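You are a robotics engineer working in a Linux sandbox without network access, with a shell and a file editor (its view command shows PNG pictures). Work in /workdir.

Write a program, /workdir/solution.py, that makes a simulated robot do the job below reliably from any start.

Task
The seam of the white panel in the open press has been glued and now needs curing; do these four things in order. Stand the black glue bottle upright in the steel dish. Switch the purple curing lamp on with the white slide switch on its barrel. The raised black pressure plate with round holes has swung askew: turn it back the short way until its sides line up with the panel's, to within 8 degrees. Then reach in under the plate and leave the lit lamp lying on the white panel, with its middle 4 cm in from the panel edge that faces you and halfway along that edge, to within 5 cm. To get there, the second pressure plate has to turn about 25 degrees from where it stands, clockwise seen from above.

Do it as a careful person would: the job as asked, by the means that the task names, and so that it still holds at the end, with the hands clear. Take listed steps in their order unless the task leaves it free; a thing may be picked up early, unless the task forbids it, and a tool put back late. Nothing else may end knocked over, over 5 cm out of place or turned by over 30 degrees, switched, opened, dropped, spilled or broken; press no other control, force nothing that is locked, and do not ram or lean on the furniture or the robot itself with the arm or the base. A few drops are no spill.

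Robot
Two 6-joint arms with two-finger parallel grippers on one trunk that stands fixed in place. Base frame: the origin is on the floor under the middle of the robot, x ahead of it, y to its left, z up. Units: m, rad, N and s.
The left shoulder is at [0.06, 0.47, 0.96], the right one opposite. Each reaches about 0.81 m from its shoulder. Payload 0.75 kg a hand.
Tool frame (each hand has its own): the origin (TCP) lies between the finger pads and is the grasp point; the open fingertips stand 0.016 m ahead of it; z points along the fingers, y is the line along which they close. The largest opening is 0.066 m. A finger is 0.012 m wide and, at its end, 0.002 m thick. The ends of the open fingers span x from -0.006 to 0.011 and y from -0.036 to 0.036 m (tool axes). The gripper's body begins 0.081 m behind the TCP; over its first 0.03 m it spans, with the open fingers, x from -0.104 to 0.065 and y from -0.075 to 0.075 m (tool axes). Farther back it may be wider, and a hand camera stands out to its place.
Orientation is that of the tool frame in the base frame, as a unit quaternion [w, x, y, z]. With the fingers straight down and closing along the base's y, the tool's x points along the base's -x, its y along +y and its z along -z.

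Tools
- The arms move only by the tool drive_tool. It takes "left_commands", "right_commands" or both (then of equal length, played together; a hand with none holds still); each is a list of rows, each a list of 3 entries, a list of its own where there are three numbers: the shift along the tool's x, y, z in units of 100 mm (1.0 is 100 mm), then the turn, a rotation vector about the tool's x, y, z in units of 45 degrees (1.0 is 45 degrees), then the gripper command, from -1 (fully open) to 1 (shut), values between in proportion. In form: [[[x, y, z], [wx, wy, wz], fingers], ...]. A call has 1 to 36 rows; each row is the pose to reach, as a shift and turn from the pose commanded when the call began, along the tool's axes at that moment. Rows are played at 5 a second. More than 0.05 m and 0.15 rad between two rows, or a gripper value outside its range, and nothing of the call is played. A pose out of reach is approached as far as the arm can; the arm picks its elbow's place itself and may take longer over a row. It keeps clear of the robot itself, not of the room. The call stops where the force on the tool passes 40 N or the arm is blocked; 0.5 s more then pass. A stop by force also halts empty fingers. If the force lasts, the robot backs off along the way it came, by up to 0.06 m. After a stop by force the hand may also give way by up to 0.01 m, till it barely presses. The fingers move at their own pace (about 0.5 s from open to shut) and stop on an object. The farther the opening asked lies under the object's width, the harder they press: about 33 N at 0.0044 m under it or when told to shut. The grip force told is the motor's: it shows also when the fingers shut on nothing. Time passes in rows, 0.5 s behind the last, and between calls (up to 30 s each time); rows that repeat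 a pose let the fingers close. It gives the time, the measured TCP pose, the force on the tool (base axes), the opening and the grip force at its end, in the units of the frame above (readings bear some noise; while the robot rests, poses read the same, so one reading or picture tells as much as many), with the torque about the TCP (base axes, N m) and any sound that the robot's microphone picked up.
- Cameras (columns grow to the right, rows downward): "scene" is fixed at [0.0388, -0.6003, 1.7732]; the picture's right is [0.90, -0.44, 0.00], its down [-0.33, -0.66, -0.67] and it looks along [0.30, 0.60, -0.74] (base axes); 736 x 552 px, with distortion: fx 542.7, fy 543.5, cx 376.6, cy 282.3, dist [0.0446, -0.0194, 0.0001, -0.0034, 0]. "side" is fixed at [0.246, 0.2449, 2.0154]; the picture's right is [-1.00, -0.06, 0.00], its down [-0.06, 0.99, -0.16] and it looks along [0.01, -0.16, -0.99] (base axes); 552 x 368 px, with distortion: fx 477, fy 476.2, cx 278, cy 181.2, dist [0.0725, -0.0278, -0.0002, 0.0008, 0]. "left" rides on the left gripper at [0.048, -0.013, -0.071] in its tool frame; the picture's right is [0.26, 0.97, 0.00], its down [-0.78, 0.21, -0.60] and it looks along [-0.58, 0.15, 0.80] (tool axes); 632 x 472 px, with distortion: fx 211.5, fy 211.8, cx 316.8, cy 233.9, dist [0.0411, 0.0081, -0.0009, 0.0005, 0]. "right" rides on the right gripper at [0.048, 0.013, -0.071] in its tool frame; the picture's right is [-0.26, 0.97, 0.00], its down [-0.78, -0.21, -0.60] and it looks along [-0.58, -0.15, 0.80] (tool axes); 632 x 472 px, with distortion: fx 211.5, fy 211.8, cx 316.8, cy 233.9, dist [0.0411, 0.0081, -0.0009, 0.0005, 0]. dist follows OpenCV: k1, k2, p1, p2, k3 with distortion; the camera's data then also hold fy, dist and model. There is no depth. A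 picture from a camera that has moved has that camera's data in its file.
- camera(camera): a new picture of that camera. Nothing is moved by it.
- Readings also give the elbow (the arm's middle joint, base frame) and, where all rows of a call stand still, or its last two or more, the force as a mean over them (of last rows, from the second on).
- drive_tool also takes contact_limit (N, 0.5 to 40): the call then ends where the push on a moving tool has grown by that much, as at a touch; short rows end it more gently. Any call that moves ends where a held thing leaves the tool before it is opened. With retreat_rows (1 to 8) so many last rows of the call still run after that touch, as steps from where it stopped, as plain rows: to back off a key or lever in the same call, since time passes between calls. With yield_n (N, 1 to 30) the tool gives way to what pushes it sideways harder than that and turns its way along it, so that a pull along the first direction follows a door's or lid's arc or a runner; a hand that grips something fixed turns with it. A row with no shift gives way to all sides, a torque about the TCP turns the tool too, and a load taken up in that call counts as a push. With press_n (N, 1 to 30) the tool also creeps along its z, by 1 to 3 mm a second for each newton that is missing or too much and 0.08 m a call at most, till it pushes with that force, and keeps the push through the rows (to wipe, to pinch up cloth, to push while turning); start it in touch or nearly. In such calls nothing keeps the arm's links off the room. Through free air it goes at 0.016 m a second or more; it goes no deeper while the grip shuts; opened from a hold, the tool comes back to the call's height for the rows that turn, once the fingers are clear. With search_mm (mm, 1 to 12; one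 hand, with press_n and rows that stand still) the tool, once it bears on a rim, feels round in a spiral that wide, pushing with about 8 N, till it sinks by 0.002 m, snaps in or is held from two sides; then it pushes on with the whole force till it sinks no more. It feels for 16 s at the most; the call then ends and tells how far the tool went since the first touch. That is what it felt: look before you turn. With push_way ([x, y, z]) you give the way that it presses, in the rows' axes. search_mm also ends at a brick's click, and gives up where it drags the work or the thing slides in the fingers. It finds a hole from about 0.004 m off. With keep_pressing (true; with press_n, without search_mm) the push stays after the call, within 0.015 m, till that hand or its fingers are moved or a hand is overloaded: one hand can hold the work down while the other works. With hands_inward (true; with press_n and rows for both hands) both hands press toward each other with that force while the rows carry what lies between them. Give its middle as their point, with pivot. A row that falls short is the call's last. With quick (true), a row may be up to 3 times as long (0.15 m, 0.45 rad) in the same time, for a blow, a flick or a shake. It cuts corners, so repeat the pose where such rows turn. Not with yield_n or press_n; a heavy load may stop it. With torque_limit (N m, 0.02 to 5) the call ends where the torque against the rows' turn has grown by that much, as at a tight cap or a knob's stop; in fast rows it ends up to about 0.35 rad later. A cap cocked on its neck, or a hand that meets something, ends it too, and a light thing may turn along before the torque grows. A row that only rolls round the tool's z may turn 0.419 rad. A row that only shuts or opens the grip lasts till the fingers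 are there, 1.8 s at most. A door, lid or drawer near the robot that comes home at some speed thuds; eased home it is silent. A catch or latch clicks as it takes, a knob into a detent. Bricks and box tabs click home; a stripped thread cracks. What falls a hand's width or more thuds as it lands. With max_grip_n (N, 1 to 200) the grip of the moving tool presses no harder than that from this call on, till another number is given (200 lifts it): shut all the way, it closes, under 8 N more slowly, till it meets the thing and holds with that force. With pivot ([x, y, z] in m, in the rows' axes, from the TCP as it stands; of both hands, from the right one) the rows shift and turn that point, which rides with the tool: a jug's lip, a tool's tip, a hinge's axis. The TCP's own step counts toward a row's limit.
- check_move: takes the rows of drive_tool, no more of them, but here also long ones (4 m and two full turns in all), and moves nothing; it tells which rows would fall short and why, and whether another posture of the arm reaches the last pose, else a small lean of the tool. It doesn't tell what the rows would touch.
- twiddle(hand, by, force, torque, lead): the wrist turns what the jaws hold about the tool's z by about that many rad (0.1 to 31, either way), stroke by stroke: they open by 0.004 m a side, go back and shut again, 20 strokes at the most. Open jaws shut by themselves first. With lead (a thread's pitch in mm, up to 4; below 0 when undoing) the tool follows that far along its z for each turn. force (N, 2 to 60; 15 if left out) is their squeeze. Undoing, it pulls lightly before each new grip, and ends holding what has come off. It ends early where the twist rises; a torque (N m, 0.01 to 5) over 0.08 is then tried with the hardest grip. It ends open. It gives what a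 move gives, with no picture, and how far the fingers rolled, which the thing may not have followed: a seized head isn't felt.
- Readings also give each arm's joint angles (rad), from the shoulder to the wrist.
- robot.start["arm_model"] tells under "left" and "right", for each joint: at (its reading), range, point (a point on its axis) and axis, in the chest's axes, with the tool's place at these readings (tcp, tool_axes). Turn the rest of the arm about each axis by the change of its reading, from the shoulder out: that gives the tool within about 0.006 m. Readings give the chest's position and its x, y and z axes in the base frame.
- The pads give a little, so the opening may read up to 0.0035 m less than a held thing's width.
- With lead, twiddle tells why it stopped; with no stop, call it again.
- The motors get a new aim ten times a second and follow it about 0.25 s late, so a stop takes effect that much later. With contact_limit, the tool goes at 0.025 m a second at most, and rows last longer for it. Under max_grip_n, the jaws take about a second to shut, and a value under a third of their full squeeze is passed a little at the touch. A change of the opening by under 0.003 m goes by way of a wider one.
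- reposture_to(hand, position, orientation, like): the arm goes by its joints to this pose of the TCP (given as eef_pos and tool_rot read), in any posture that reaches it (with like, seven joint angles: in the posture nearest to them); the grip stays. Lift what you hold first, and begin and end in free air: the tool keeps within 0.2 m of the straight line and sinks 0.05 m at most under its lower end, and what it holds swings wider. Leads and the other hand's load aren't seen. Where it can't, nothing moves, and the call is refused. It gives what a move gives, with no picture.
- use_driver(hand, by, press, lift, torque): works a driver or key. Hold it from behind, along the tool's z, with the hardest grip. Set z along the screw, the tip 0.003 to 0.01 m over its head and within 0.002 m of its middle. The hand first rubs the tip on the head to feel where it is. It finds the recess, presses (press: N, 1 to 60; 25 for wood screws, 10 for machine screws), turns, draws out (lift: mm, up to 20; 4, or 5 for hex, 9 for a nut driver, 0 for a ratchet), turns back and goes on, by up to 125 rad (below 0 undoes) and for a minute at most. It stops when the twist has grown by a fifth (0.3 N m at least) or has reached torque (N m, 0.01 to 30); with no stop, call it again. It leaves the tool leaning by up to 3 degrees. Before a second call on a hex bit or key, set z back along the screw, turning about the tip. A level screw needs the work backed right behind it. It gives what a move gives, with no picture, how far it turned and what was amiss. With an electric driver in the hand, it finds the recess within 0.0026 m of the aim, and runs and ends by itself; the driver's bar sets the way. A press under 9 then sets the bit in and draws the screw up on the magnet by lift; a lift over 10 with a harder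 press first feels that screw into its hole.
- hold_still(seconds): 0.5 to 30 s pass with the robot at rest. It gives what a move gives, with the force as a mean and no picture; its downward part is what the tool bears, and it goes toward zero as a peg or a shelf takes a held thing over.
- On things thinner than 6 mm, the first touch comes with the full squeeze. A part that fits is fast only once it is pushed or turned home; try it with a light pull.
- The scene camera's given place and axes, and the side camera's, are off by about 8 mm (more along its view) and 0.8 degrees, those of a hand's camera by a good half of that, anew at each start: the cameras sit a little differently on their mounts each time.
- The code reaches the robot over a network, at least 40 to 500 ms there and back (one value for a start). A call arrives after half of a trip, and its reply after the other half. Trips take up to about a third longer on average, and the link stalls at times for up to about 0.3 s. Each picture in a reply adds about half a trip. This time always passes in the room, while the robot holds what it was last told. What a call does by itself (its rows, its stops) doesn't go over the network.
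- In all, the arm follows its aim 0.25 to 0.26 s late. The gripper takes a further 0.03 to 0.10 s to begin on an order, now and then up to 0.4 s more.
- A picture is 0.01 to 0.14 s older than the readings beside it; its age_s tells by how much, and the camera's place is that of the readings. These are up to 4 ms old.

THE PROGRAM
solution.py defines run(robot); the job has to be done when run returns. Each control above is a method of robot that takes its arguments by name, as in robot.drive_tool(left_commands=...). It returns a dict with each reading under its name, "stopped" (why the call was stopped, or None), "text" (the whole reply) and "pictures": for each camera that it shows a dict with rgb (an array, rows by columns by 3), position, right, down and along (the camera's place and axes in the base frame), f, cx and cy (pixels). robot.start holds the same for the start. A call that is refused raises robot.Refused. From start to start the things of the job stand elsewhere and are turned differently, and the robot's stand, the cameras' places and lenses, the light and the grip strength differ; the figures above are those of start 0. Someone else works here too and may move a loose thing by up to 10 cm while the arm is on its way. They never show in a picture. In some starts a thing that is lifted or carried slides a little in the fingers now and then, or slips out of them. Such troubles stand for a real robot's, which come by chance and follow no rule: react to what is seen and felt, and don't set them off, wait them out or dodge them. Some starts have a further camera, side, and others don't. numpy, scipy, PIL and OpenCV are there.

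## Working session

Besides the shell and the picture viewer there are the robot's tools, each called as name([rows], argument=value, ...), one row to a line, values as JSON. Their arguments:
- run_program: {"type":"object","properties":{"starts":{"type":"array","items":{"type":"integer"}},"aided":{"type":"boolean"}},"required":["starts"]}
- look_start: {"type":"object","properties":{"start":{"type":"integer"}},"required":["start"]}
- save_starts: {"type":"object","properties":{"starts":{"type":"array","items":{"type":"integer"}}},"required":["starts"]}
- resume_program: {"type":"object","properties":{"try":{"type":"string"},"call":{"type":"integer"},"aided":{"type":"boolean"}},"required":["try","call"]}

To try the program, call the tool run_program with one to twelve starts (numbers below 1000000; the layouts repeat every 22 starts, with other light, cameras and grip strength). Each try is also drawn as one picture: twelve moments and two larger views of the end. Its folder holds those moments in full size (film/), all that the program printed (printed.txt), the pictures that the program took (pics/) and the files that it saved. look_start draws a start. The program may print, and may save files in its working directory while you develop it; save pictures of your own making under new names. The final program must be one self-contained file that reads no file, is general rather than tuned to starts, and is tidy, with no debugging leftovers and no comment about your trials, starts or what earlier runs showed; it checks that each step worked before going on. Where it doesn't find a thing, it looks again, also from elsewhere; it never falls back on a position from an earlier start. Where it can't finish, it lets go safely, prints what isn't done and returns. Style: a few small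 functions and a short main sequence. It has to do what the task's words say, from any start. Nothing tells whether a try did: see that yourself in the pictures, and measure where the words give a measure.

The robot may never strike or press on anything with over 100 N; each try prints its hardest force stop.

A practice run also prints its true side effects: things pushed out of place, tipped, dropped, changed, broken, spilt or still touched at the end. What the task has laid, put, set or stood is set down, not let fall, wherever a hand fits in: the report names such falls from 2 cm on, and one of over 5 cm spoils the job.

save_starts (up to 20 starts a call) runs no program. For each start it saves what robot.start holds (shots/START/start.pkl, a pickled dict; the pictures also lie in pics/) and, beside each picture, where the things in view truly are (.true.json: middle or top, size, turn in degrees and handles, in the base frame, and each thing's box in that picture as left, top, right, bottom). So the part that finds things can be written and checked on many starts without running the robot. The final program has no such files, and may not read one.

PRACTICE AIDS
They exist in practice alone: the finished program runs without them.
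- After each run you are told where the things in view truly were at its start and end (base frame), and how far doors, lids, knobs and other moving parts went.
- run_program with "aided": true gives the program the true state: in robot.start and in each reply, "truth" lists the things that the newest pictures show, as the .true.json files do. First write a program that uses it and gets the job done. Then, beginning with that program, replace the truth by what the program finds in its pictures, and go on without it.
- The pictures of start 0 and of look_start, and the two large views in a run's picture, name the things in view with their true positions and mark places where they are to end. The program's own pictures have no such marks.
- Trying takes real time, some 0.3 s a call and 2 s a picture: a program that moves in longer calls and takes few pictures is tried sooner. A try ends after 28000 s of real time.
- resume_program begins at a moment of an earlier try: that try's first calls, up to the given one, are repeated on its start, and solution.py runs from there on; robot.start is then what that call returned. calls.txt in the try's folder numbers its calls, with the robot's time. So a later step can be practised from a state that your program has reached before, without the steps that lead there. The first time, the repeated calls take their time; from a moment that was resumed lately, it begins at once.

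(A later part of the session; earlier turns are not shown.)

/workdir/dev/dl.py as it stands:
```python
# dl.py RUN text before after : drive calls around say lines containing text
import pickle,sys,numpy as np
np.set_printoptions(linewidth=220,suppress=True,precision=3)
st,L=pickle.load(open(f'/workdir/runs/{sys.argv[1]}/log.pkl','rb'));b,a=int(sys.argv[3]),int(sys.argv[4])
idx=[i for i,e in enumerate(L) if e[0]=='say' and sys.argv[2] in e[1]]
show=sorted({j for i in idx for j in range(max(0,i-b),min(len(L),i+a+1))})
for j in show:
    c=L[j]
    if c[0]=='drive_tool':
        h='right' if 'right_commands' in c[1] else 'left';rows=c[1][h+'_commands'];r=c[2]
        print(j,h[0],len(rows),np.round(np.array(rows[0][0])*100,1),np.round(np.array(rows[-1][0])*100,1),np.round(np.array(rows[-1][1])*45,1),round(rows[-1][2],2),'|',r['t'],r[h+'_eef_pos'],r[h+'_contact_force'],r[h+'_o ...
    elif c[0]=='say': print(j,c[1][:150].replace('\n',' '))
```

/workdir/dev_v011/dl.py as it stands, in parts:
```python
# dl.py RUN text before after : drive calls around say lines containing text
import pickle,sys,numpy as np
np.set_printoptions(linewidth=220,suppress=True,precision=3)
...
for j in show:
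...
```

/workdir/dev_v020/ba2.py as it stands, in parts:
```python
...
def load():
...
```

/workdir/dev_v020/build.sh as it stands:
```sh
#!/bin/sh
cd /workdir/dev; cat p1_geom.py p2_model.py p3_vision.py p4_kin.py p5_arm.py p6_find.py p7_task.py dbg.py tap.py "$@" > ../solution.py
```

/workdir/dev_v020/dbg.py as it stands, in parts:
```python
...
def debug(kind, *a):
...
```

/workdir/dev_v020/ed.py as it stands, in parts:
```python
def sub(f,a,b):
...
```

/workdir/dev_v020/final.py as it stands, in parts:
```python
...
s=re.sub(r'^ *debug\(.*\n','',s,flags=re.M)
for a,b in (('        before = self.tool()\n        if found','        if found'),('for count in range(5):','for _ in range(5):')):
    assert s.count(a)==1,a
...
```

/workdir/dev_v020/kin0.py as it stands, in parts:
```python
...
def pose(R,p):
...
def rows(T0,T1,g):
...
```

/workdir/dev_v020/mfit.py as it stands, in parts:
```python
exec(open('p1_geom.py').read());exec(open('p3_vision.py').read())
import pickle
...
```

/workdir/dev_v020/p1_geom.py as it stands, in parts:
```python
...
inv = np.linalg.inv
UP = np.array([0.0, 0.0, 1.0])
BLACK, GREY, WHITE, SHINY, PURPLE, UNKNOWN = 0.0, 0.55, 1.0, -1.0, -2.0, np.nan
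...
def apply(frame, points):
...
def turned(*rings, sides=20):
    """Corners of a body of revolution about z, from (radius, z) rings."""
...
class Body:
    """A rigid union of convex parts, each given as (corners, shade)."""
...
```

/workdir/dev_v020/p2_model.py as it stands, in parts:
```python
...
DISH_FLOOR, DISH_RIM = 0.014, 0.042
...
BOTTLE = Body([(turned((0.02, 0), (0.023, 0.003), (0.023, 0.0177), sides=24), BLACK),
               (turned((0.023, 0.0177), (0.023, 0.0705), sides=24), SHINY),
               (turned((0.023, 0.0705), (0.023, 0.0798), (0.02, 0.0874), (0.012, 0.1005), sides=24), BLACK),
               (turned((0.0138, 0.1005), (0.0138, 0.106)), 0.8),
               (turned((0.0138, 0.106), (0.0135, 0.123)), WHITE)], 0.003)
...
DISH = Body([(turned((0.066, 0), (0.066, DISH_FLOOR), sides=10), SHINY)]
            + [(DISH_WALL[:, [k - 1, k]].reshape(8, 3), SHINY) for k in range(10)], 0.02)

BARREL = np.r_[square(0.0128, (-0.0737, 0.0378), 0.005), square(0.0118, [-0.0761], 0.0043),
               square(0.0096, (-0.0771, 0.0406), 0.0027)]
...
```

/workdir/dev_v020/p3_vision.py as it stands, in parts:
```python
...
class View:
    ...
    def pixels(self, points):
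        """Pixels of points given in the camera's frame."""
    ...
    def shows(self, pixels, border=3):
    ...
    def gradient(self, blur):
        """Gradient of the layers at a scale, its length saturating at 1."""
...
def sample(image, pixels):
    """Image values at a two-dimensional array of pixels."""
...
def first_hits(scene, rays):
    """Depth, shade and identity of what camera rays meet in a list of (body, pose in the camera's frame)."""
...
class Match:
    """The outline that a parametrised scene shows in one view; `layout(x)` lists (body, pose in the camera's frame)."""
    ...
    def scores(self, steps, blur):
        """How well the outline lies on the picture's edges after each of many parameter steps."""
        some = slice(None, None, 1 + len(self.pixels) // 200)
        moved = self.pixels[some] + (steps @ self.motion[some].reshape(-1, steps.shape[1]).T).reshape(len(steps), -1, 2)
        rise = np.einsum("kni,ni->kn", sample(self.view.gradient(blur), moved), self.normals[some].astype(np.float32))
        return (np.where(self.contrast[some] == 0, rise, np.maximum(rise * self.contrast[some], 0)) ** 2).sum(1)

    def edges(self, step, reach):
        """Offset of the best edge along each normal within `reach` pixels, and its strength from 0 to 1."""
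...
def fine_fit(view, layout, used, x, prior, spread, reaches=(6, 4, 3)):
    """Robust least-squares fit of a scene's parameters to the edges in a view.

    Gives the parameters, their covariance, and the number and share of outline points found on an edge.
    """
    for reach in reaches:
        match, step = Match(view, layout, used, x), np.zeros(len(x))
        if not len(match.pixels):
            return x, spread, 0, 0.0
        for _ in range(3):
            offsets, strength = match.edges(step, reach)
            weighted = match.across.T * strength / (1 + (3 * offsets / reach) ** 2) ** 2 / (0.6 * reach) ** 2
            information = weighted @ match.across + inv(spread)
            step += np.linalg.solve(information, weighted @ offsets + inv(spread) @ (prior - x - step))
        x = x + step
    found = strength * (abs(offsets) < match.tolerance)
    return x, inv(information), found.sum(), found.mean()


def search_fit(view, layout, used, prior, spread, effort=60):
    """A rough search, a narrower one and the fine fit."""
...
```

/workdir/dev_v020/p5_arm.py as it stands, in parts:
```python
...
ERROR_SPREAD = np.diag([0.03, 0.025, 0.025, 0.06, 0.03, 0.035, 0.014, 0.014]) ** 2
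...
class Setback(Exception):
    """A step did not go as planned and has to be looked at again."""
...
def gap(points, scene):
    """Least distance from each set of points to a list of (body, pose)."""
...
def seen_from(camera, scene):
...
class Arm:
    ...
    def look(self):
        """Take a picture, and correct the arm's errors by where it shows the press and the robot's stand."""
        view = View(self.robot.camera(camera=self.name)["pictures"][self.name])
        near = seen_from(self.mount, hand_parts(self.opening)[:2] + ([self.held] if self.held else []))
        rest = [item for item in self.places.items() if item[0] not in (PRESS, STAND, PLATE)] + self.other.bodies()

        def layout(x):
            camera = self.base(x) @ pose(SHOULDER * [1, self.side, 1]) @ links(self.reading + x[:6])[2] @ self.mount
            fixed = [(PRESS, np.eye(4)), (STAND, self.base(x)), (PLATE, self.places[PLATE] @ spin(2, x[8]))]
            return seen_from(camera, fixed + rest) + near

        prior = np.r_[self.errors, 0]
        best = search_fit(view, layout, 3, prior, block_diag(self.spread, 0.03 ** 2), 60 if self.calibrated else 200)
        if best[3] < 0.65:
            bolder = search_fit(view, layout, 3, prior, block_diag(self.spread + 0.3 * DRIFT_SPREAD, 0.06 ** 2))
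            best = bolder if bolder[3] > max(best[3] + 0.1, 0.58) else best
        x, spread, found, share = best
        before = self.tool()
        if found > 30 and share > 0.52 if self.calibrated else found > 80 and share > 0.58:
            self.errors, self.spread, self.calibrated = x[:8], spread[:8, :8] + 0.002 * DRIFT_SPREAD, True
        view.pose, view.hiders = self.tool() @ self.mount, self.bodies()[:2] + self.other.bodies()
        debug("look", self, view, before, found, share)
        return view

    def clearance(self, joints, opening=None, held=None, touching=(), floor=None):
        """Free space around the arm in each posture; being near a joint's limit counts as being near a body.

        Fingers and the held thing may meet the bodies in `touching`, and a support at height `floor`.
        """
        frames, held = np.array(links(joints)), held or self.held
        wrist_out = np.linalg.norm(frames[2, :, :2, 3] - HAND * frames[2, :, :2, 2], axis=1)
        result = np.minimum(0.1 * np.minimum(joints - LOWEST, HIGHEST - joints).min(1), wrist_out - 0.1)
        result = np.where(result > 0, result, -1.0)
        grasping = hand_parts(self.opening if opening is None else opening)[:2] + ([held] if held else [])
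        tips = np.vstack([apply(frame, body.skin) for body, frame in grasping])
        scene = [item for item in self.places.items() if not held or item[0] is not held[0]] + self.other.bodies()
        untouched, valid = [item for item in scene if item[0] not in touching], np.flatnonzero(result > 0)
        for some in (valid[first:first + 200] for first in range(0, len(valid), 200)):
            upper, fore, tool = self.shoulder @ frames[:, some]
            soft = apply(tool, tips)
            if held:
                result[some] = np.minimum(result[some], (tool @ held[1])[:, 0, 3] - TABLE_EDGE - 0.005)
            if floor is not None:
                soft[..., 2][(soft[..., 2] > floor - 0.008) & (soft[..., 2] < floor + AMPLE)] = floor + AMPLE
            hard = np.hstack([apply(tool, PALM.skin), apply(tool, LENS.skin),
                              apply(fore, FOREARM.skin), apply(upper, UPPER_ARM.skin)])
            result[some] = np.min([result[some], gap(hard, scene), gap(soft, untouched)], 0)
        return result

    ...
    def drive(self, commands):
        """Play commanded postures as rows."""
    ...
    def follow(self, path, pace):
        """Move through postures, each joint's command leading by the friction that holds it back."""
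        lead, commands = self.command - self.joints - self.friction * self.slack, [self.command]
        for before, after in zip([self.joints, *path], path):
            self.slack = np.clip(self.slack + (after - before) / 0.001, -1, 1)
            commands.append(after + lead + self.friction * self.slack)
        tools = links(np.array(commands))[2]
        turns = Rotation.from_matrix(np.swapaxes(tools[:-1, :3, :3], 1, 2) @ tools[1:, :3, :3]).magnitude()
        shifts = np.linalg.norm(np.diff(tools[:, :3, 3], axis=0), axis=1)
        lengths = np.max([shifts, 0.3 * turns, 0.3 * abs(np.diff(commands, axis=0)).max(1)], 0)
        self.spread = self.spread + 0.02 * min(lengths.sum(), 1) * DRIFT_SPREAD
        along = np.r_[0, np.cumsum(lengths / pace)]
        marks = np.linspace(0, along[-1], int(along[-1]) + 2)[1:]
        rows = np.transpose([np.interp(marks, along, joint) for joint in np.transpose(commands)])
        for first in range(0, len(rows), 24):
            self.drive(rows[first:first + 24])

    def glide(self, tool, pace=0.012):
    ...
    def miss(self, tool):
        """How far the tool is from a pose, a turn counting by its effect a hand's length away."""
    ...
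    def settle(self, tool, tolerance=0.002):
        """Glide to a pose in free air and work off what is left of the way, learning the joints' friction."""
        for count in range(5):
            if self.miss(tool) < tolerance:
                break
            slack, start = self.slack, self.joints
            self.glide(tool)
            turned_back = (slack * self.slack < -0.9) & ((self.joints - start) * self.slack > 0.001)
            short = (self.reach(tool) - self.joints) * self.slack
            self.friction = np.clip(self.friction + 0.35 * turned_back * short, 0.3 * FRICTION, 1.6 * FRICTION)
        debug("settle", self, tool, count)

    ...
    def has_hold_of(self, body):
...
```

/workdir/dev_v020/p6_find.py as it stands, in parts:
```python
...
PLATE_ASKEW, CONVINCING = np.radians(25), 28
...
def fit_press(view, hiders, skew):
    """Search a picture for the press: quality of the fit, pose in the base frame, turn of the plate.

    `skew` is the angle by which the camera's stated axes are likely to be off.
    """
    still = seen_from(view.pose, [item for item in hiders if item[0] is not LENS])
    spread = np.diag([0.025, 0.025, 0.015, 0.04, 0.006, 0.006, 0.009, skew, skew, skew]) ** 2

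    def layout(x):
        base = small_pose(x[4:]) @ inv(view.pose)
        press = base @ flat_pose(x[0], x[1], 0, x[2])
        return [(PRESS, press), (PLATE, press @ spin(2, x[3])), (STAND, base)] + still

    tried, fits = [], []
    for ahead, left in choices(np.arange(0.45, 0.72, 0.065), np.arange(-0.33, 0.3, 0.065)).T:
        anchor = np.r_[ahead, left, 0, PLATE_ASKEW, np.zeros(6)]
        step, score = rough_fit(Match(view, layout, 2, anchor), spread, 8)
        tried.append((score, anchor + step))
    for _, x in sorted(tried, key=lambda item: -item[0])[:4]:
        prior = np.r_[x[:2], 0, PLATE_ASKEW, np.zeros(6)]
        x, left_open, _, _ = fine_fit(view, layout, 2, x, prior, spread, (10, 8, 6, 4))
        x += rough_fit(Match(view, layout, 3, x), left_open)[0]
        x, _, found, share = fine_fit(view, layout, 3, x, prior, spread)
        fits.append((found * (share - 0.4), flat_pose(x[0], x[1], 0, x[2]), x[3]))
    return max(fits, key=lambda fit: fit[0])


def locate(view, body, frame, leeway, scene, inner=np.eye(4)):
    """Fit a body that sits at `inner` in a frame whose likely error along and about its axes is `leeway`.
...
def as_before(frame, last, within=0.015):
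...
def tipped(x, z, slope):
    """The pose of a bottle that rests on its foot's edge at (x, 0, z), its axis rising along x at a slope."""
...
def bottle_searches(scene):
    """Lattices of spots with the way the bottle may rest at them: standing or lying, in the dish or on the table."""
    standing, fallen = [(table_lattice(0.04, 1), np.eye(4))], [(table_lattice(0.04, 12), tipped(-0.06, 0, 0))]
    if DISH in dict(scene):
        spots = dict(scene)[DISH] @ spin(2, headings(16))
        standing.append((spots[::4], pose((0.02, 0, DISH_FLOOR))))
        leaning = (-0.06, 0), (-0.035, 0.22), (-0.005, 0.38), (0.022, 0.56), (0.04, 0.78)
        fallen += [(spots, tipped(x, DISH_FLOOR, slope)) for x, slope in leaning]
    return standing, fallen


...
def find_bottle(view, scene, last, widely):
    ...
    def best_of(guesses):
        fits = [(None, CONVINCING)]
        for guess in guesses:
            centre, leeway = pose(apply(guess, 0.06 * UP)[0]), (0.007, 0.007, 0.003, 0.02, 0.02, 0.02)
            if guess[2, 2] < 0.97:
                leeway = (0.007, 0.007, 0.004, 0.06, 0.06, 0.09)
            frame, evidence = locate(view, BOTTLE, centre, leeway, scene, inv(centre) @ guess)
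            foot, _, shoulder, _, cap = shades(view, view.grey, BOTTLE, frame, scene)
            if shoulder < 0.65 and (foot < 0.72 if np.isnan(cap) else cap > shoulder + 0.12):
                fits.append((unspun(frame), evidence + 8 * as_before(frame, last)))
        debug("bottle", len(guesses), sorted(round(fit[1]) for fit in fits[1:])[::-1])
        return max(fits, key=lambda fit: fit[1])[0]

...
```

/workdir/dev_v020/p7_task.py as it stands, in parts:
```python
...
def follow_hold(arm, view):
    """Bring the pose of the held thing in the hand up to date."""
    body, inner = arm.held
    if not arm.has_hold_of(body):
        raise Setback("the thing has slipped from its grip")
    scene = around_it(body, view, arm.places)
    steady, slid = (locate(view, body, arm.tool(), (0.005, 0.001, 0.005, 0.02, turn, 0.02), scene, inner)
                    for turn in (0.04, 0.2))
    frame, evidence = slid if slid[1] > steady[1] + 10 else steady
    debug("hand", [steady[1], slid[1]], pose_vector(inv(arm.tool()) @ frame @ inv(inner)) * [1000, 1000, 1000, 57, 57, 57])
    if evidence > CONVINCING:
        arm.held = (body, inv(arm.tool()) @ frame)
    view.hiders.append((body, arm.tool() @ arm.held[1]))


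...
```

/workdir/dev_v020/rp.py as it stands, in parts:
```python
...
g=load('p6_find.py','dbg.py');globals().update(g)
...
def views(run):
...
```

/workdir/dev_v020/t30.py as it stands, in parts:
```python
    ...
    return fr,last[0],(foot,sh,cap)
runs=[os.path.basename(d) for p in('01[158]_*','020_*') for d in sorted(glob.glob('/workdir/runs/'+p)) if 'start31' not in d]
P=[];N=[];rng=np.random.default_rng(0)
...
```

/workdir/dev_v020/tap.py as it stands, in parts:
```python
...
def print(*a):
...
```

```bash
cd /workdir/dev && cat rp.py && export OMP_NUM_THREADS=1 OPENBLAS_NUM_THREADS=1 && python rp.py 020_start29 16 24 32 44 && python dl.py 020_start29 "not in front" 12 3 | head -60
```

```text
# rp.py RUN i j k ... : overlay of the program's belief on its hand views
from mock import *
import pickle
from mont import mont
g=load('p6_find.py','dbg.py');globals().update(g)
BODY=dict(press=PRESS,stand=STAND,plate=PLATE,lamp=LAMP,bottle=BOTTLE,dish=DISH)
def views(run):
    st,L=pickle.load(open(f'/workdir/runs/{run}/log.pkl','rb'));V=[]
    for e in L:
        if e[0]=='camera': pic=e[2]['pictures'][e[1]['camera']]
        elif e[0]=='view':
            v=View(pic);v.name=e[1];v.pose=e[2];v.places={BODY[k]:f for k,f in e[4].items()};v.held=e[5] and (BODY[e[5][0]],e[5][1]);v.tool=e[6]
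            v.hiders=list(zip([FINGER,OTHER_FINGER,FINGER,OTHER_FINGER,PALM,LENS,FOREARM,UPPER_ARM],[f for _,f in e[3]]));V.append(v)
    return V
def wire(v,scene,sc=2,gam=.55):
    im=cv2.resize((255*np.clip(v.rgb/1.1,0,1)**gam).astype(np.uint8),None,fx=sc,fy=sc,interpolation=cv2.INTER_CUBIC)
    for b,f in scene:
        P=apply(inv(v.pose)@f,b.points);k=P[:,2]>.02
        if b is PRESS: k&=~np.isnan(b.shades[b.part])
        for u,i in zip((v.pixels(P[k])+.5)*sc-.5,b.part[k]):
            if abs(u).max()<5000: cv2.circle(im,(int(u[0]),int(u[1])),1,[(255,0,0),(0,255,0),(0,160,255),(255,255,0),(255,0,255)][i%5],-1)
    return im
if __name__=='__main__':
    V=views(sys.argv[1]);I=[int(a) for a in sys.argv[2:]]
    mont([wire(V[i],list(V[i].places.items())+V[i].hiders[:2]+([V[i].held] if V[i].held else [])) for i in I],'/workdir/m0.png',2 if len(I)<=4 else 3,800 if len(I)<=4 else 600,1)
222 look 16 l [-0.066  0.267  0.922] [-70.  48.   1.] d 3.3 0.6 179 0.75
223     lamp [45, -29]
224   seen lamp [-0.26  -0.089  0.798] -103.8 1.0
225     dish 0.49 [0.1, -0.01] 0.2
226     bottle 1 [3]
227     bottle 7 [24, 22, 21, 17, 1, -17, -24]
228     bottle 7 [-23, -67]
229     plate 50 24.5
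230   seen plate [0. 0. 0.] 24.5 1.0
231 roll 0 -9 nan
232 PRINT Setback: the thing is not in front of the hand.
233 l 5 [ -6.2   4.4 -15.9] [ -1.9  17.  -69.6] [5.3 1.6 7.3] -1.0 | 145.1 [0.4382, 0.2509, 0.9564] [-1.0, -1.1, -10.0] 0.0659 [ 0.253  0.166  1.869  0.777  0.991 -1.55 ] None
277 look 20 l [-0.064  0.264  0.917] [-70.  49.   0.] d 1.8 0.4 175 0.76
278     lamp [46, -28]
279   seen lamp [-0.26  -0.089  0.799] -103.6 1.0
280     dish 0.51 [0.08, 0.02] 0.19
281     bottle 1 [26]
282     bottle 7 [25, 23, 23, 20, -8, -11, -15]
283     bottle 7 [-5]
284     plate 46 24.7
285   seen plate [0. 0. 0.] 24.7 1.0
286 roll 0 -9 nan
287 PRINT Setback: the thing is not in front of the hand.
288 l 5 [ -6.4   2.9 -15.9] [ -3.3  15.6 -70.5] [5.7 1.2 7.6] -1.0 | 174.5 [0.4415, 0.2477, 0.9537] [-1.3, -0.9, -9.6] 0.0659 [ 0.257  0.18   1.864  0.792  0.981 -1.564] None
327 roll 0 0 nan
328 l 8 [-11.8   3.9  13.6] [-71.5  13.5 125.1] [-0.4 -5.2  1.5] -1.0 | 188.9 [0.4336, 0.1974, 0.9127] [-11.8, 7.8, 3.4] 0.0659 [ 0.463  0.176  2.039  0.922  0.504 -1.339] None
331 look 24 l [-0.069  0.26   0.916] [-60.  49.   0.] d 2.4 0.4 157 0.76
332     lamp []
333     dish 0.35 [0.1, 0.01] 0.15
334     bottle 1 [-36]
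335     bottle 7 [-27, -32, -36, -39, -40, -41, -43]
336     bottle 7 [-7, -38, -71]
337     plate 44 24.8
338   seen plate [0. 0. 0.] 24.8 1.0
339 PRINT Setback: the thing is not in front of the hand.
340 l 4 [ -0.5  -2.1 -17.8] [  3.3  -3.6 -72.8] [ 0.   1.7 -0.4] -1.0 | 198.9 [0.4116, 0.2353, 0.9578] [13.1, -6.7, -3.1] 0.0659 [ 0.393 -0.003  2.086  0.744  0.653 -1.185] None
382 look 28 l [-0.065  0.265  0.921] [-70.  48.   0.] d 2.2 0.5 175 0.76
383     lamp [53, -10]
384   seen lamp [-0.26  -0.09   0.798] -103.6 1.0
385     dish 0.5 [0.08, 0.02] 0.18
386     bottle 1 [5]
387     bottle 7 [26, 23, 22, 19, 8, -22]
388     bottle 7 [-71]
389     plate 50 24.7
390   seen plate [0. 0. 0.] 24.7 1.0
391 roll 0 -9 nan
392 PRINT Setback: the thing is not in front of the hand.
393 l 5 [ -6.9   2.5 -16. ] [ -2.9  13.6 -70.7] [5.9 1.4 7.6] -1.0 | 220.8 [0.4366, 0.2479, 0.9562] [-1.4, -1.5, -8.9] 0.0659 [ 0.26   0.166  1.871  0.782  0.988 -1.55 ] None
432 roll 0 -9 nan
433 l 7 [-12.    3.8  14.6] [-64.4  12.5 116. ] [-0.3 -4.8  1.7] -1.0 | 242.5 [0.433, 0.1994, 0.9128] [-11.8, 6.8, 1.3] 0.0659 [ 0.452  0.178  2.039  0.934  0.524 -1.356] None
436 look 32 l [-0.07   0.262  0.916] [-61.  49.  -1.] d 1.3 0.4 169 0.81
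437     lamp [25, -1]
438     dish 0.32 [0.1, 0.0] 0.12
439     bottle 1 [-32]
440     bottle 7 [-22, -23, -26, -29, -30, -32, -48]
441     bottle 7 [-1, -51]
442     plate 47 24.8
443   seen plate [0. 0. 0.] 24.8 1.0
444 PRINT Setback: the thing is not in front of the hand.
445 l 4 [ -0.7  -2.  -17.2] [  1.3  -2.  -69.3] [-0.8  1.7 -0.3] -1.0 | 251.1 [0.4151, 0.2359, 0.9571] [14.5, -6.3, -3.2] 0.0659 [ 0.391  0.003  2.08   0.74   0.646 -1.176] None
```

View /workdir/m0.png

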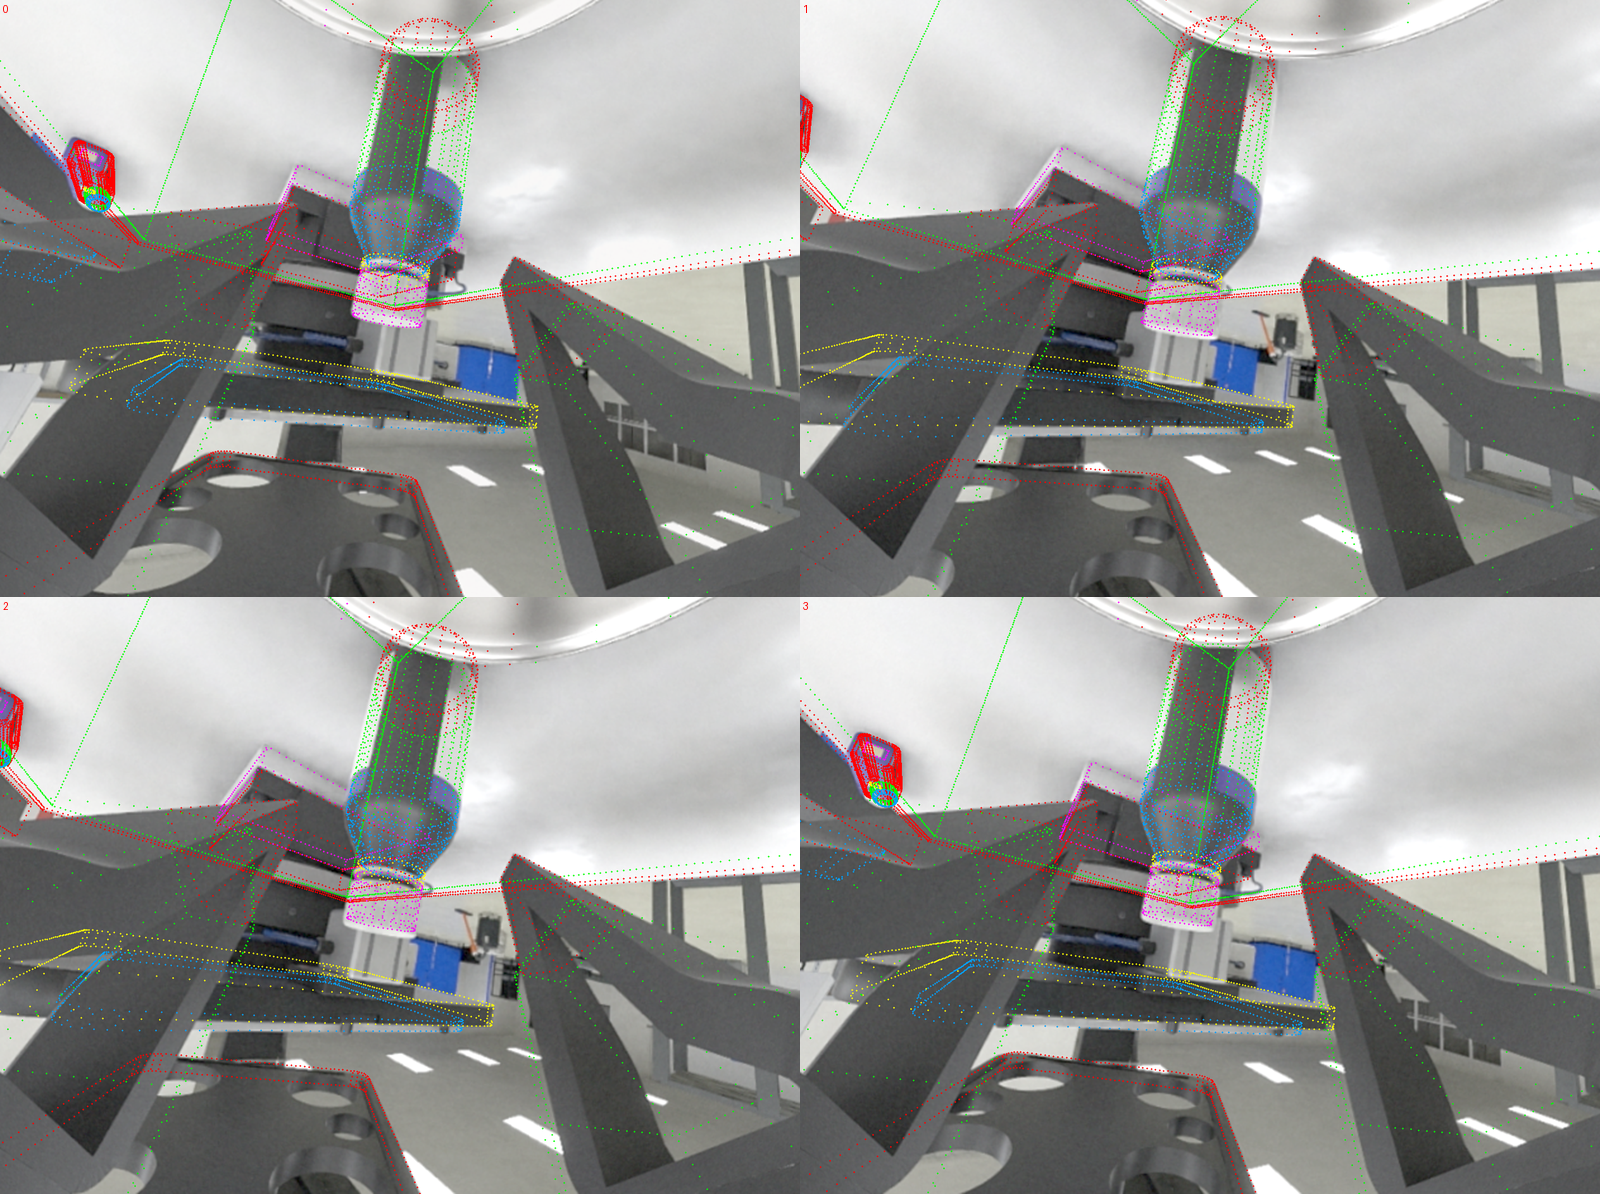

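```bash
cd /workdir/dev && cat > t32.py <<'E'
# variants of the bottle fit on recorded views (true = last belief)
from rp import *
import glob,os,time
g2=load('p6_find.py','p7_task.py','dbg.py')
ff=g['fine_fit'];last=[None]
def fine(view,layout,used,x,prior,spread,reaches=(6,4,3)):
    r=ff(view,layout,used,x,prior,spread,reaches)
    m=Match(view,layout,used,r[0])
    if len(m.pixels):
        o,s=m.edges(np.zeros(len(x)),3);f=s*(abs(o)<m.tolerance);k=m.contrast==0
        last[0]=(f[~k].sum(),(~k).sum(),f[k].sum(),k.sum())
    else: last[0]=(0,0,0,0)
    return r
g['fine_fit']=fine
W=[1.]
def scores(self,steps,blur):
    some = slice(None, None, 1 + len(self.pixels) // 200)
    moved = self.pixels[some] + (steps @ self.motion[some].reshape(-1, steps.shape[1]).T).reshape(len(steps), -1, 2)
    rise = np.einsum("kni,ni->kn", sample(self.view.gradient(blur), moved), self.normals[some].astype(np.float32))
    return (np.where(self.contrast[some] == 0, W[0]**.5*rise, np.maximum(rise * self.contrast[some], 0)) ** 2).sum(1)
Match.scores=scores
def test(v,scene,guess,lw):
    centre=pose(apply(guess,.06*UP)[0])
    fr,ev=locate(v,BOTTLE,centre,lw,scene,inv(centre)@guess)
    return (np.linalg.norm(apply(fr,.06*UP)-apply(guess,.06*UP)),*last[0])
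runs=[os.path.basename(d) for p in('01[158]_*','020_*') for d in sorted(glob.glob('/workdir/runs/'+p)) if 'start31' not in d]
P=[]
for run in runs[int(sys.argv[1])::2]:
    V=views(run)
    for i,v in enumerate(V):
        if BOTTLE not in v.places or v.held or v.places[BOTTLE][2,2]<.97: continue
        B=v.places[BOTTLE];scene=[it for it in v.places.items() if it[0] is not BOTTLE]+v.hiders
        p=apply(inv(v.pose)@B,.06*UP)
        if np.linalg.norm(p)<.3 and v.shows(v.pixels(p),20)[0] and first_hits(seen_from(v.pose,scene),p)[0][0]>.9:
            R=[]
            for w,lw in ((1,(.007,.007,.003,.02,.02,.02)),(.4,(.007,.007,.003,.02,.02,.02)),(.15,(.007,.007,.003,.02,.02,.02)),(1,(.002,.002,.0015,.008,.008,.008)),(.4,(.003,.003,.002,.01,.01,.01))):
                W[0]=w;R.append(test(v,scene,B,lw))
            P.append((run,i,np.linalg.norm(p),np.array(R)))
pickle.dump(P,open(f'bew{sys.argv[1]}.pkl','wb'))
E
export OMP_NUM_THREADS=1 OPENBLAS_NUM_THREADS=1; time (python t32.py 0 & python t32.py 1; wait)
cat > t33.py <<'E'
import pickle,numpy as np
P=sum((pickle.load(open(f'bew{k}.pkl','rb')) for k in (0,1)),[])
R=np.array([p[3] for p in P])
for w in (1,.5):
  E=2*R[...,1]-R[...,2]+R[...,3]-w*(R[...,4]-R[...,3])
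  for k in range(R.shape[1]): print(w,k,'shift pct',(np.percentile(R[:,k,0],[50,90,95,100])*1e3).round(1),'ev',np.percentile(E[:,k],[0,2,5,10,25,50]).round())
for i in np.argsort(E[:,0])[:16]: print(P[i][:2],round(P[i][2],2),E[i].round(),(R[i,:,0]*1e3).round())
E
python t33.py
```

```text
1 0 shift pct [ 3.5  9.5 13.  25.8] ev [-40. -22.  -3.  17.  32.  54.]
1 1 shift pct [ 3.5  9.5 11.  25.8] ev [-64. -33.  -3.  13.  31.  54.]
1 2 shift pct [ 3.5  9.6 13.3 25.8] ev [-49. -35.  -8.  -1.  26.  47.]
1 3 shift pct [2.  4.  5.2 9.5] ev [-119.  -61.  -16.    6.   24.   51.]
1 4 shift pct [ 2.8  4.9  5.9 11.5] ev [-117.  -43.   -7.    1.   28.   48.]
0.5 0 shift pct [ 3.5  9.5 13.  25.8] ev [-15.   7.  19.  29.  45.  62.]
0.5 1 shift pct [ 3.5  9.5 11.  25.8] ev [-31.  -9.  19.  26.  45.  61.]
0.5 2 shift pct [ 3.5  9.6 13.3 25.8] ev [-16.  -8.  10.  23.  40.  59.]
0.5 3 shift pct [2.  4.  5.2 9.5] ev [-87. -37.   8.  21.  37.  57.]
0.5 4 shift pct [ 2.8  4.9  5.9 11.5] ev [-85. -14.   8.  20.  44.  57.]
('020_start29', 32) 0.14 [-15. -12.  -7.   5. -27.] [13. 11.  9.  3.  3.]
('020_start29', 24) 0.14 [-12.  -8. -12.   4.  29.] [15. 15. 15.  2.  3.]
('020_start29', 40) 0.14 [  3. -31. -16.  30.  24.] [18. 11. 10.  1.  4.]
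('020_start46', 11) 0.2 [ 9. 85. 85. 85. 86.] [11.  4.  4.  3.  3.]
('020_start29', 19) 0.25 [13. 13. 10. 12.  9.] [4. 4. 4. 1. 2.]
('020_start29', 39) 0.28 [14. 26. 35. 32. 32.] [7. 4. 2. 1. 1.]
('020_start29', 15) 0.25 [16. 10. 10.  8.  6.] [7. 2. 2. 2. 2.]
('020_start29', 36) 0.14 [19. 19. 19.  8. -9.] [10. 10.  9.  3.  5.]
('020_start29', 28) 0.14 [19. 27. 27. 42. 20.] [3. 7. 7. 2. 6.]
('020_start29', 16) 0.14 [22. 21. 20. 30. -4.] [ 5. 10. 10.  2.  3.]
('018_start24', 12) 0.24 [23. 50. 10. 16. 45.] [7. 5. 5. 2. 3.]
('018_start25', 3) 0.2 [24. 24.  9. 24. 23.] [1. 1. 8. 0. 1.]
('020_start29', 31) 0.27 [28. 28. 28. 30. 29.] [2. 2. 2. 1. 2.]
('020_start29', 23) 0.29 [29. 25. 23. 25. 25.] [2. 2. 3. 1. 2.]
('020_start29', 43) 0.25 [29. 31. 27. 24. 32.] [2. 4. 4. 1. 1.]
('011_start12', 9) 0.2 [31. 61. 63.  8. 11.] [10.  8.  8.  2.  4.]
real	0m39.428s
user	1m10.760s
sys	0m3.554s
```

```bash
cd /workdir/dev && python dl.py 020_start35 STOPPED 22 8 | cut -c1-220; cat > t34.py <<'E'
# force norms at the end of settles, and in all calls
import pickle,glob,numpy as np
F=[];A=[]
for d in sorted(glob.glob('/workdir/runs/01[158]_*')+glob.glob('/workdir/runs/020_*')):
    st,L=pickle.load(open(d+'/log.pkl','rb'));prev=[]
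    for e in L:
        if e[0]=='drive_tool':
            h='left' if 'left_commands' in e[1] else 'right';prev.append(np.linalg.norm(e[2][h+'_contact_force']))
        elif e[0]=='say' and e[1].startswith('settle'):
            n=int(e[1].split()[1])
            if n: F.append((max(prev[-n:]),n,float(e[1].split()[2]),d[14:]))
f=np.array([x[0] for x in F]);print(len(f),np.percentile(f,[50,90,95,99]).round(1))
for x in sorted(F)[::-1][:14]: print(x)
E
python t34.py
```

```text
717     dish 0.58 [-0.18, 0.37] 0.35
718   seen dish [-0.182  0.37   0.8  ] 0.0 1.0
719     bottle 1 []
720     plate 0 23.6
721 roll 0 0 0.75
722 switch 0.75
723 r 4 [ 0. -0.  0.] [ 0. -0.  0.] [-0.  0. -0.] 1.0 | 489.0 [0.3126, -0.0437, 0.8773] [2.1, 2.7, -8.3] 0.0 [ 1.18   0.384  1.777 -0.611  0.672 -1.403] None
724 r 4 [-3.1  5.8  7.3] [-7.3 21.1 31.8] [-1.7  0.1  0. ] 1.0 | 490.7 [0.3208, -0.0506, 0.8614] [-0.2, 2.3, 5.8] 0.0 [ 1.159  0.405  1.812 -0.668  0.613 -1.339] None
725 r 1 [-2.1 -2.5  3.1] [-2.1 -2.5  3.1] [-0.4  0.1 -1.1] 1.0 | 491.9 [0.321, -0.0514, 0.8549] [-4.5, -12.9, 1.6] 0.0 [ 1.161  0.421  1.81  -0.675  0.614 -1.339] None
726 r 1 [-1.3 -1.5 -0.9] [-1.3 -1.5 -0.9] [ 0.  -0.4  0.5] 1.0 | 493.0 [0.32, -0.0487, 0.8553] [-3.9, -12.7, 1.3] 0.0 [ 1.164  0.424  1.801 -0.668  0.618 -1.339] None
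727 settle 3 1.2 [ 1. 17.  7.  5.  4.  5.]
728 r 1 [-2.6  6.3  5.4] [-2.6  6.3  5.4] [-0.2 -0.1 -0.3] 1.0 | 494.2 [0.3197, -0.0502, 0.8518] [1.6, 1.4, 5.2] 0.0 [ 1.164  0.428  1.812 -0.686  0.607 -1.326] None
729 r 1 [ 0.1 -2.6  2.7] [ 0.1 -2.6  2.7] [ 0.4 -0.1  0.4] 1.0 | 495.2 [0.3202, -0.0492, 0.8503] [-5.8, -8.4, 7.7] 0.0 [ 1.162  0.433  1.808 -0.688  0.6   -1.325] None
730 r 1 [-4.3  5.2  3.6] [-4.3  5.2  3.6] [-0.7 -0.4 -0.1] 1.0 | 496.3 [0.3205, -0.0482, 0.8499] [-0.5, -2.4, 8.7] 0.0 [ 1.161  0.433  1.81  -0.689  0.595 -1.316] None
731 r 1 [-3.2  2.6  2.4] [-3.2  2.6  2.4] [-0.6 -0.1 -1. ] 1.0 | 497.6 [0.3205, -0.0482, 0.8497] [-1.7, -7.4, 10.6] 0.0 [ 1.161  0.435  1.808 -0.686  0.593 -1.337] None
732 r 1 [-2.1  3.8  2.6] [-2.1  3.8  2.6] [-0.8  0.   1.2] 1.0 | 498.6 [0.3203, -0.0481, 0.8496] [1.1, 1.2, 15.5] 0.0 [ 1.164  0.435  1.81  -0.702  0.595 -1.302] None
733 r 1 [-2.6  3.5  2.8] [-2.6  3.5  2.8] [-0.7 -0.8 -0.4] 1.0 | 499.7 [0.3205, -0.0483, 0.8495] [-0.3, -3.2, 14.1] 0.0 [ 1.161  0.435  1.808 -0.686  0.595 -1.325] None
734 r 1 [-2.1  1.9  2.4] [-2.1  1.9  2.4] [-0.3  0.2  0. ] 1.0 | 500.8 [0.3205, -0.0483, 0.8495] [2.2, 1.9, 19.3] 0.0 [ 1.161  0.435  1.808 -0.686  0.597 -1.316] None
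735 down [1.1 1.1 5.8] 19
736 r 1 [-1.4 -8.1 -2.9] [-1.4 -8.1 -2.9] [0.6 0.2 0.3] 1.0 | 501.8 [0.3204, -0.0481, 0.8495] [-0.6, -11.5, 17.4] 0.0 [ 1.164  0.436  1.805 -0.693  0.604 -1.309] None
737 r 1 [-5.4 -2.  -0.7] [-5.4 -2.  -0.7] [ 0.1 -0.6  0.5] 1.0 | 502.9 [0.3203, -0.0477, 0.8494] [1.3, -15.6, 18.5] 0.0 [ 1.168  0.44   1.801 -0.698  0.611 -1.285] None
738 r 1 [-3.3 -5.2 -3.5] [-3.3 -5.2 -3.5] [ 1.1 -0.5 -1.4] 1.0 | 504.1 [0.3192, -0.0454, 0.8519] [0.7, 2.0, 2.6] 0.0 [ 1.169  0.436  1.794 -0.686  0.613 -1.3  ] STOP
739 STOPPED t: 504.1 left_eef_pos: [0.2698, 0.3511, 1.1535] left_tool_rot: [0.092, 0.238, 0.967, -0.027] left_contact_force: [-0.5, 0.1, -0.2] left_moment
740 PRINT Setback: the right arm was stopped: stopped in row 1 (right hand): the force on the tool passed its limit at 40 N (the readings are from after t
741 r 4 [0. 0. 0.] [0. 0. 0.] [-0.  0.  0.] -1.0 | 506.2 [0.32, -0.0456, 0.8521] [1.2, 4.0, 1.8] 0.0659 [ 1.169  0.436  1.796 -0.693  0.613 -1.297] None
742 r 10 [ -3.7   0.2 -10.1] [ -70.3    2.8 -114. ] [ -5.5  26.1 -17. ] -1.0 | 509.3 [0.2054, -0.0562, 0.906] [0.0, 14.6, -5.1] 0.0659 [ 1.614  0.408  1.85  -1.077  1.19  -0.995] None
745 look 49 r [-0.336  0.084  0.905] [ -1.  36. 179.] d 8.9 1.0 58 0.88
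746     lamp [130, 68]
747   seen lamp [-0.215  0.088  0.799] 136.5 1.0
343 [12.8 23.2 26.2 29.1]
(np.float64(34.1307778991338), 3, 4.0, '018_start25')
(np.float64(31.565962681343965), 2, 1.5, '018_start39')
(np.float64(30.861140614047304), 2, 1.1, '018_start39')
(np.float64(29.375840413509877), 2, 1.5, '018_start38')
(np.float64(28.606992152269346), 2, 1.0, '020_start29')
(np.float64(28.365119425096733), 2, 1.5, '018_start39')
(np.float64(28.242344095347327), 2, 1.6, '018_start26')
(np.float64(28.164694211015323), 4, 9.8, '020_start42')
(np.float64(27.72832486826422), 2, 1.6, '018_start39')
(np.float64(27.581878108642275), 4, 0.8, '020_start36')
(np.float64(27.159896907020837), 2, 1.4, '015_start17')
(np.float64(27.156582995656873), 2, 1.8, '018_start23')
(np.float64(27.055128903777195), 1, 1.2, '020_start29')
(np.float64(26.71591286106466), 2, 1.9, '018_start26')
```

```bash
cd /workdir/dev && cat > t34.py <<'E'
import pickle,glob,numpy as np
F=[]
for d in sorted(glob.glob('/workdir/runs/01[158]_*')+glob.glob('/workdir/runs/020_*')):
    st,L=pickle.load(open(d+'/log.pkl','rb'));prev=[]
    for e in L:
        if e[0]=='drive_tool':
            h='left' if 'left_commands' in e[1] else 'right';prev.append((np.array(e[2][h+'_eef_pos']),np.linalg.norm(e[2][h+'_contact_force'])))
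        elif e[0]=='say' and e[1].startswith('settle'):
            n=int(e[1].split()[1])
            if n: F.append(([round(np.linalg.norm(p-prev[-1][0])*1e3) for p,_ in prev[-n-1:-1]],[round(f) for _,f in prev[-n:]],float(e[1].split()[2]),d[14:]))
for k in (1,2,3): 
    v=[x[0][k] for x in F if len(x[0])>k];print(k,len(v),np.percentile(v,[50,90,99,100]))
for x in sorted(F,key=lambda x:-max(x[0][1:]+[0]))[:16]: print(x)
print([x for x in F if x[2]>4])
E
python t34.py; python dl.py 020_start42 "settle 4 9.8" 12 6 | cut -c1-200
```

```text
1 124 [ 4. 10. 13. 14.]
2 38 [3.   4.3  6.89 8.  ]
3 19 [3.   4.2  5.82 6.  ]
([32, 14], [26, 25], 1.5, '020_start32')
([32, 13], [28, 7], 1.6, '018_start26')
([20, 13, 4, 5], [28, 8, 25, 20], 0.8, '020_start36')
([30, 12, 3], [8, 9, 9], 1.5, '015_start14')
([30, 12], [13, 11], 0.7, '015_start20')
([23, 12], [27, 20], 1.8, '018_start23')
([25, 12], [28, 27], 1.6, '018_start39')
([24, 11], [26, 9], 1.9, '018_start22')
([24, 11], [31, 7], 1.1, '018_start39')
([23, 10], [27, 26], 1.4, '015_start17')
([28, 10], [26, 25], 0.8, '018_start30')
([25, 10], [22, 7], 0.9, '020_start27')
([24, 10], [25, 7], 2.0, '020_start34')
([27, 10], [26, 15], 1.0, '020_start37')
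([29, 9], [16, 4], 1.8, '011_start12')
([27, 9], [26, 26], 0.3, '015_start15')
[([2, 1, 0, 0], [23, 25, 23, 28], 9.8, '020_start42')]
60     dish 0.44 [-0.05, 0.29] 0.26
61     bottle 1 [51]
62   seen bottle [-0.078  0.138  0.807] 0.0 1.0
63     plate 0 25.2
64 roll 0 0 0.21
65 l 3 [2.5 1.8 9.8] [ 6.7  2.4 30.3] [-0.7  0.1  0.1] -1.0 | 50.7 [0.4208, 0.0541, 0.8781] [-10.1, 7.3, 3.7] 0.0659 [0.602 0.565 1.705 1.395 0.782 1.143] None
66 settle 1 2.0 [ 3. 11.  7.  3.  4.  4.]
67 l 3 [ 0.5  0.5 10.1] [ 1.5  1.6 30.3] [-0.2  0.   0.3] -1.0 | 52.0 [0.4253, 0.0347, 0.8633] [-13.2, 19.1, 6.0] 0.0655 [0.634 0.63  1.639 1.41  0.75  1.162] None
68 l 1 [3.  6.6 6. ] [3.  6.6 6. ] [-0.6  0.2  1.4] -1.0 | 52.9 [0.4267, 0.0341, 0.8628] [-7.5, 20.8, 7.2] 0.0647 [0.634 0.634 1.639 1.421 0.747 1.15 ] None
69 l 1 [9.  7.  2.5] [9.  7.  2.5] [-0.6  0.4  1.3] -1.0 | 53.9 [0.4268, 0.0339, 0.8624] [-5.9, 24.1, 1.5] 0.0651 [0.635 0.634 1.637 1.419 0.745 1.148] None
70 l 2 [2.8 5.2 1. ] [ 5.7 10.3  2.4] [-1.2  0.3  0.6] -1.0 | 55.1 [0.4268, 0.0335, 0.8626] [3.4, 22.9, 0.4] 0.0654 [0.635 0.635 1.639 1.424 0.745 1.15 ] None
71 l 1 [6.4 6.4 3.7] [6.4 6.4 3.7] [-0.8  0.1  1.5] -1.0 | 56.0 [0.4267, 0.0336, 0.8625] [6.0, 27.5, -1.0] 0.0657 [0.635 0.634 1.639 1.422 0.745 1.15 ] None
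72 settle 4 9.8 [ 3. 11.  7.  3.  4.  6.]
73 l 4 [-0. -0.  0.] [-0. -0.  0.] [ 0.  0. -0.] 1.0 | 57.8 [0.4007, 0.0145, 0.8628] [-1.7, 14.5, -0.7] 0.0452 [0.689 0.634 1.637 1.414 0.754 1.129] None
74 grip 0.0452
75 l 2 [ 2.8 -0.6 -1.3] [ 8.3 -1.1 -4.5] [ 0.1  0.1 -0.5] 1.0 | 58.9 [0.4, 0.0152, 0.8624] [-0.7, 15.3, -4.7] 0.0452 [0.689 0.634 1.635 1.4   0.757 1.147] None
78 look 5 l [-0.098  0.125  0.866] [ -93.   32. -180.] d 0.0 0.0 26 0.63
```

```bash
cd /workdir/dev && cat ed.py && cat > e3.py <<'E'
from ed import *
# C: edges that may not show count half when missed
sub('p3_vision.py','''    Gives the parameters, their covariance, and the number and share of outline points found on an edge.
''','''    Gives the parameters, their covariance, and the number and share of outline points found on an edge.
    A point on a shiny part, whose edge need not show, counts half when it is missed.
''')
sub('p3_vision.py','''found.sum(), found.mean()''','''found.sum(), found.sum() / np.where(match.contrast, 1, 0.5 + found / 2).sum()''')
sub('p6_find.py','''        fits = [(None, CONVINCING)]
        for guess in guesses:
            centre, leeway = pose(apply(guess, 0.06 * UP)[0]), (0.007, 0.007, 0.003, 0.02, 0.02, 0.02)
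            if guess[2, 2] < 0.97:
                leeway = (0.007, 0.007, 0.004, 0.06, 0.06, 0.09)
''','''        fits = [(None, 1.5 * CONVINCING)]
        for guess in guesses:
            centre, upright = pose(apply(guess, 0.06 * UP)[0]), guess[2, 2] > 0.97
            leeway = (0.007, 0.007, 0.003, 0.02, 0.02, 0.02) if upright else (0.007, 0.007, 0.004, 0.06, 0.06, 0.09)
''')
sub('p6_find.py','evidence + 8 * as_before(frame, last)))\n        debug("bottle"','evidence + 8 * upright + 16 * as_before(frame, last)))\n        debug("bottle"')
# J
sub('p6_find.py','''        fallen += [(spots, tipped(x, DISH_FLOOR, slope)) for x, slope in leaning]
''','''        fallen += [(spots, tipped(x, DISH_FLOOR, slope)) for x, slope in leaning]
        fallen += [(spots, tipped(-0.076 - DISH_RIM / np.tan(slope), 0, slope)) for slope in (0.55, 0.8, 1.05)]
''')
sub('p6_find.py','"""Lattices of spots with the way the bottle may rest at them: standing or lying, in the dish or on the table."""','"""Lattices of spots with the way the bottle may rest at them: standing, lying, or leaning on the dish\'s rim."""')
# B
sub('p5_arm.py','''            best = bolder if bolder[3] > max(best[3] + 0.1, 0.58) else best
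''','''            best = bolder if bolder[3] > max(best[3] + 0.1, 0.58) else best
        if best[3] < 0.52 and best[2] > 150 * best[3]:
            afresh = search_fit(view, layout, 3, 0 * prior, block_diag(ERROR_SPREAD, 0.06 ** 2), 200)
            best = afresh if afresh[2] > 80 and afresh[3] > max(best[3] + 0.15, 0.6) else best
''')
# I
sub('p2_model.py','''for k in range(10)], 0.02)
''','''for k in range(10)], 0.02)
FILLED = {DISH: Body([(turned((0.066, 0), (0.076, DISH_RIM), sides=10), UNKNOWN)], 0.02)}
''')
sub('p5_arm.py','''        untouched, valid = [item for item in scene if item[0] not in touching], np.flatnonzero(result > 0)
''','''        untouched, valid = [item for item in scene if item[0] not in touching], np.flatnonzero(result > 0)
        filled = [(FILLED.get(body, body), frame) for body, frame in scene]
''')
sub('p5_arm.py','gap(hard, scene), gap(soft, untouched)','gap(hard, filled), gap(soft, untouched)')
sub('p5_arm.py','''        Fingers and the held thing may meet the bodies in `touching`, and a support at height `floor`.
''','''        Fingers and the held thing may meet the bodies in `touching`, and a support at height `floor`;
        only they may enter a hollow.
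''')
# E
sub('p5_arm.py','''        """Move through postures, each joint's command leading by the friction that holds it back."""
''','''        """Move through postures, each joint's command leading by the friction that holds it back.

        A thing is carried in short calls, and the move ends early if the opening shows that it has slid.
        """
''')
sub('p5_arm.py','''        for first in range(0, len(rows), 24):
            self.drive(rows[first:first + 24])
''','''        opening, count = self.opening, 4 if self.held else 24
        for first in range(0, len(rows), count):
            self.drive(rows[first:first + count])
            if self.held and abs(self.opening - opening) > 0.003:
                break
''')
# G
sub('p5_arm.py','''        for count in range(5):
            if self.miss(tool) < tolerance:
                break
''','''        free = self.command
        for count in range(5):
            if self.miss(tool) < tolerance:
                break
            if count > 2 and self.miss(tool) > 0.008:
                self.drive(np.linspace(self.command, free, 8))
                raise Setback(f"the {self.name} hand has met something")
''')
sub('final.py',",('for count in range(5):','for _ in range(5):')):",",):")
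# D
sub('p7_task.py','''    body, inner = arm.held
    if not arm.has_hold_of(body):
        raise Setback("the thing has slipped from its grip")
''','''    body, inner = arm.held
    if body is BOTTLE and abs(arm.opening - CAP_WIDTH) < 0.005 and inv(inner)[2, 3] < CAP_HEIGHT - 0.02:
        inner = inner @ pose((inv(inner)[2, 3] - CAP_HEIGHT) * UP)
    elif not arm.has_hold_of(body, inner):
        raise Setback("the thing has slipped from its grip")
''')
E
grep -n "has_hold_of\|WIDTHS" p*.py
```

```text
def sub(f,a,b):
    f='/workdir/dev/'+f;s=open(f).read();assert s.count(a)==1,(f,a,s.count(a));open(f,'w').write(s.replace(a,b))
def between(f,a,b,new):
    f='/workdir/dev/'+f;s=open(f).read();assert s.count(a)==1,(f,a,s.count(a));i=s.index(a);j=s.index(b,i+1) if b else len(s);open(f,'w').write(s[:i]+new+s[j:])
p5_arm.py:4:OPEN, AMPLE, WIDTHS = 0.066, 0.03, {BOTTLE: 0.045, LAMP: 0.024}
p5_arm.py:260:    def has_hold_of(self, body):
p5_arm.py:261:        return abs(self.opening - WIDTHS[body]) < 0.009
p7_task.py:38:    if not arm.has_hold_of(body):
p7_task.py:220:            arm.route(*ends, tries, opening=WIDTHS[grips.body], held=(grips.body, inv(hold)), floor=TABLE_Z)
p7_task.py:252:    if not arm.has_hold_of(body):
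```

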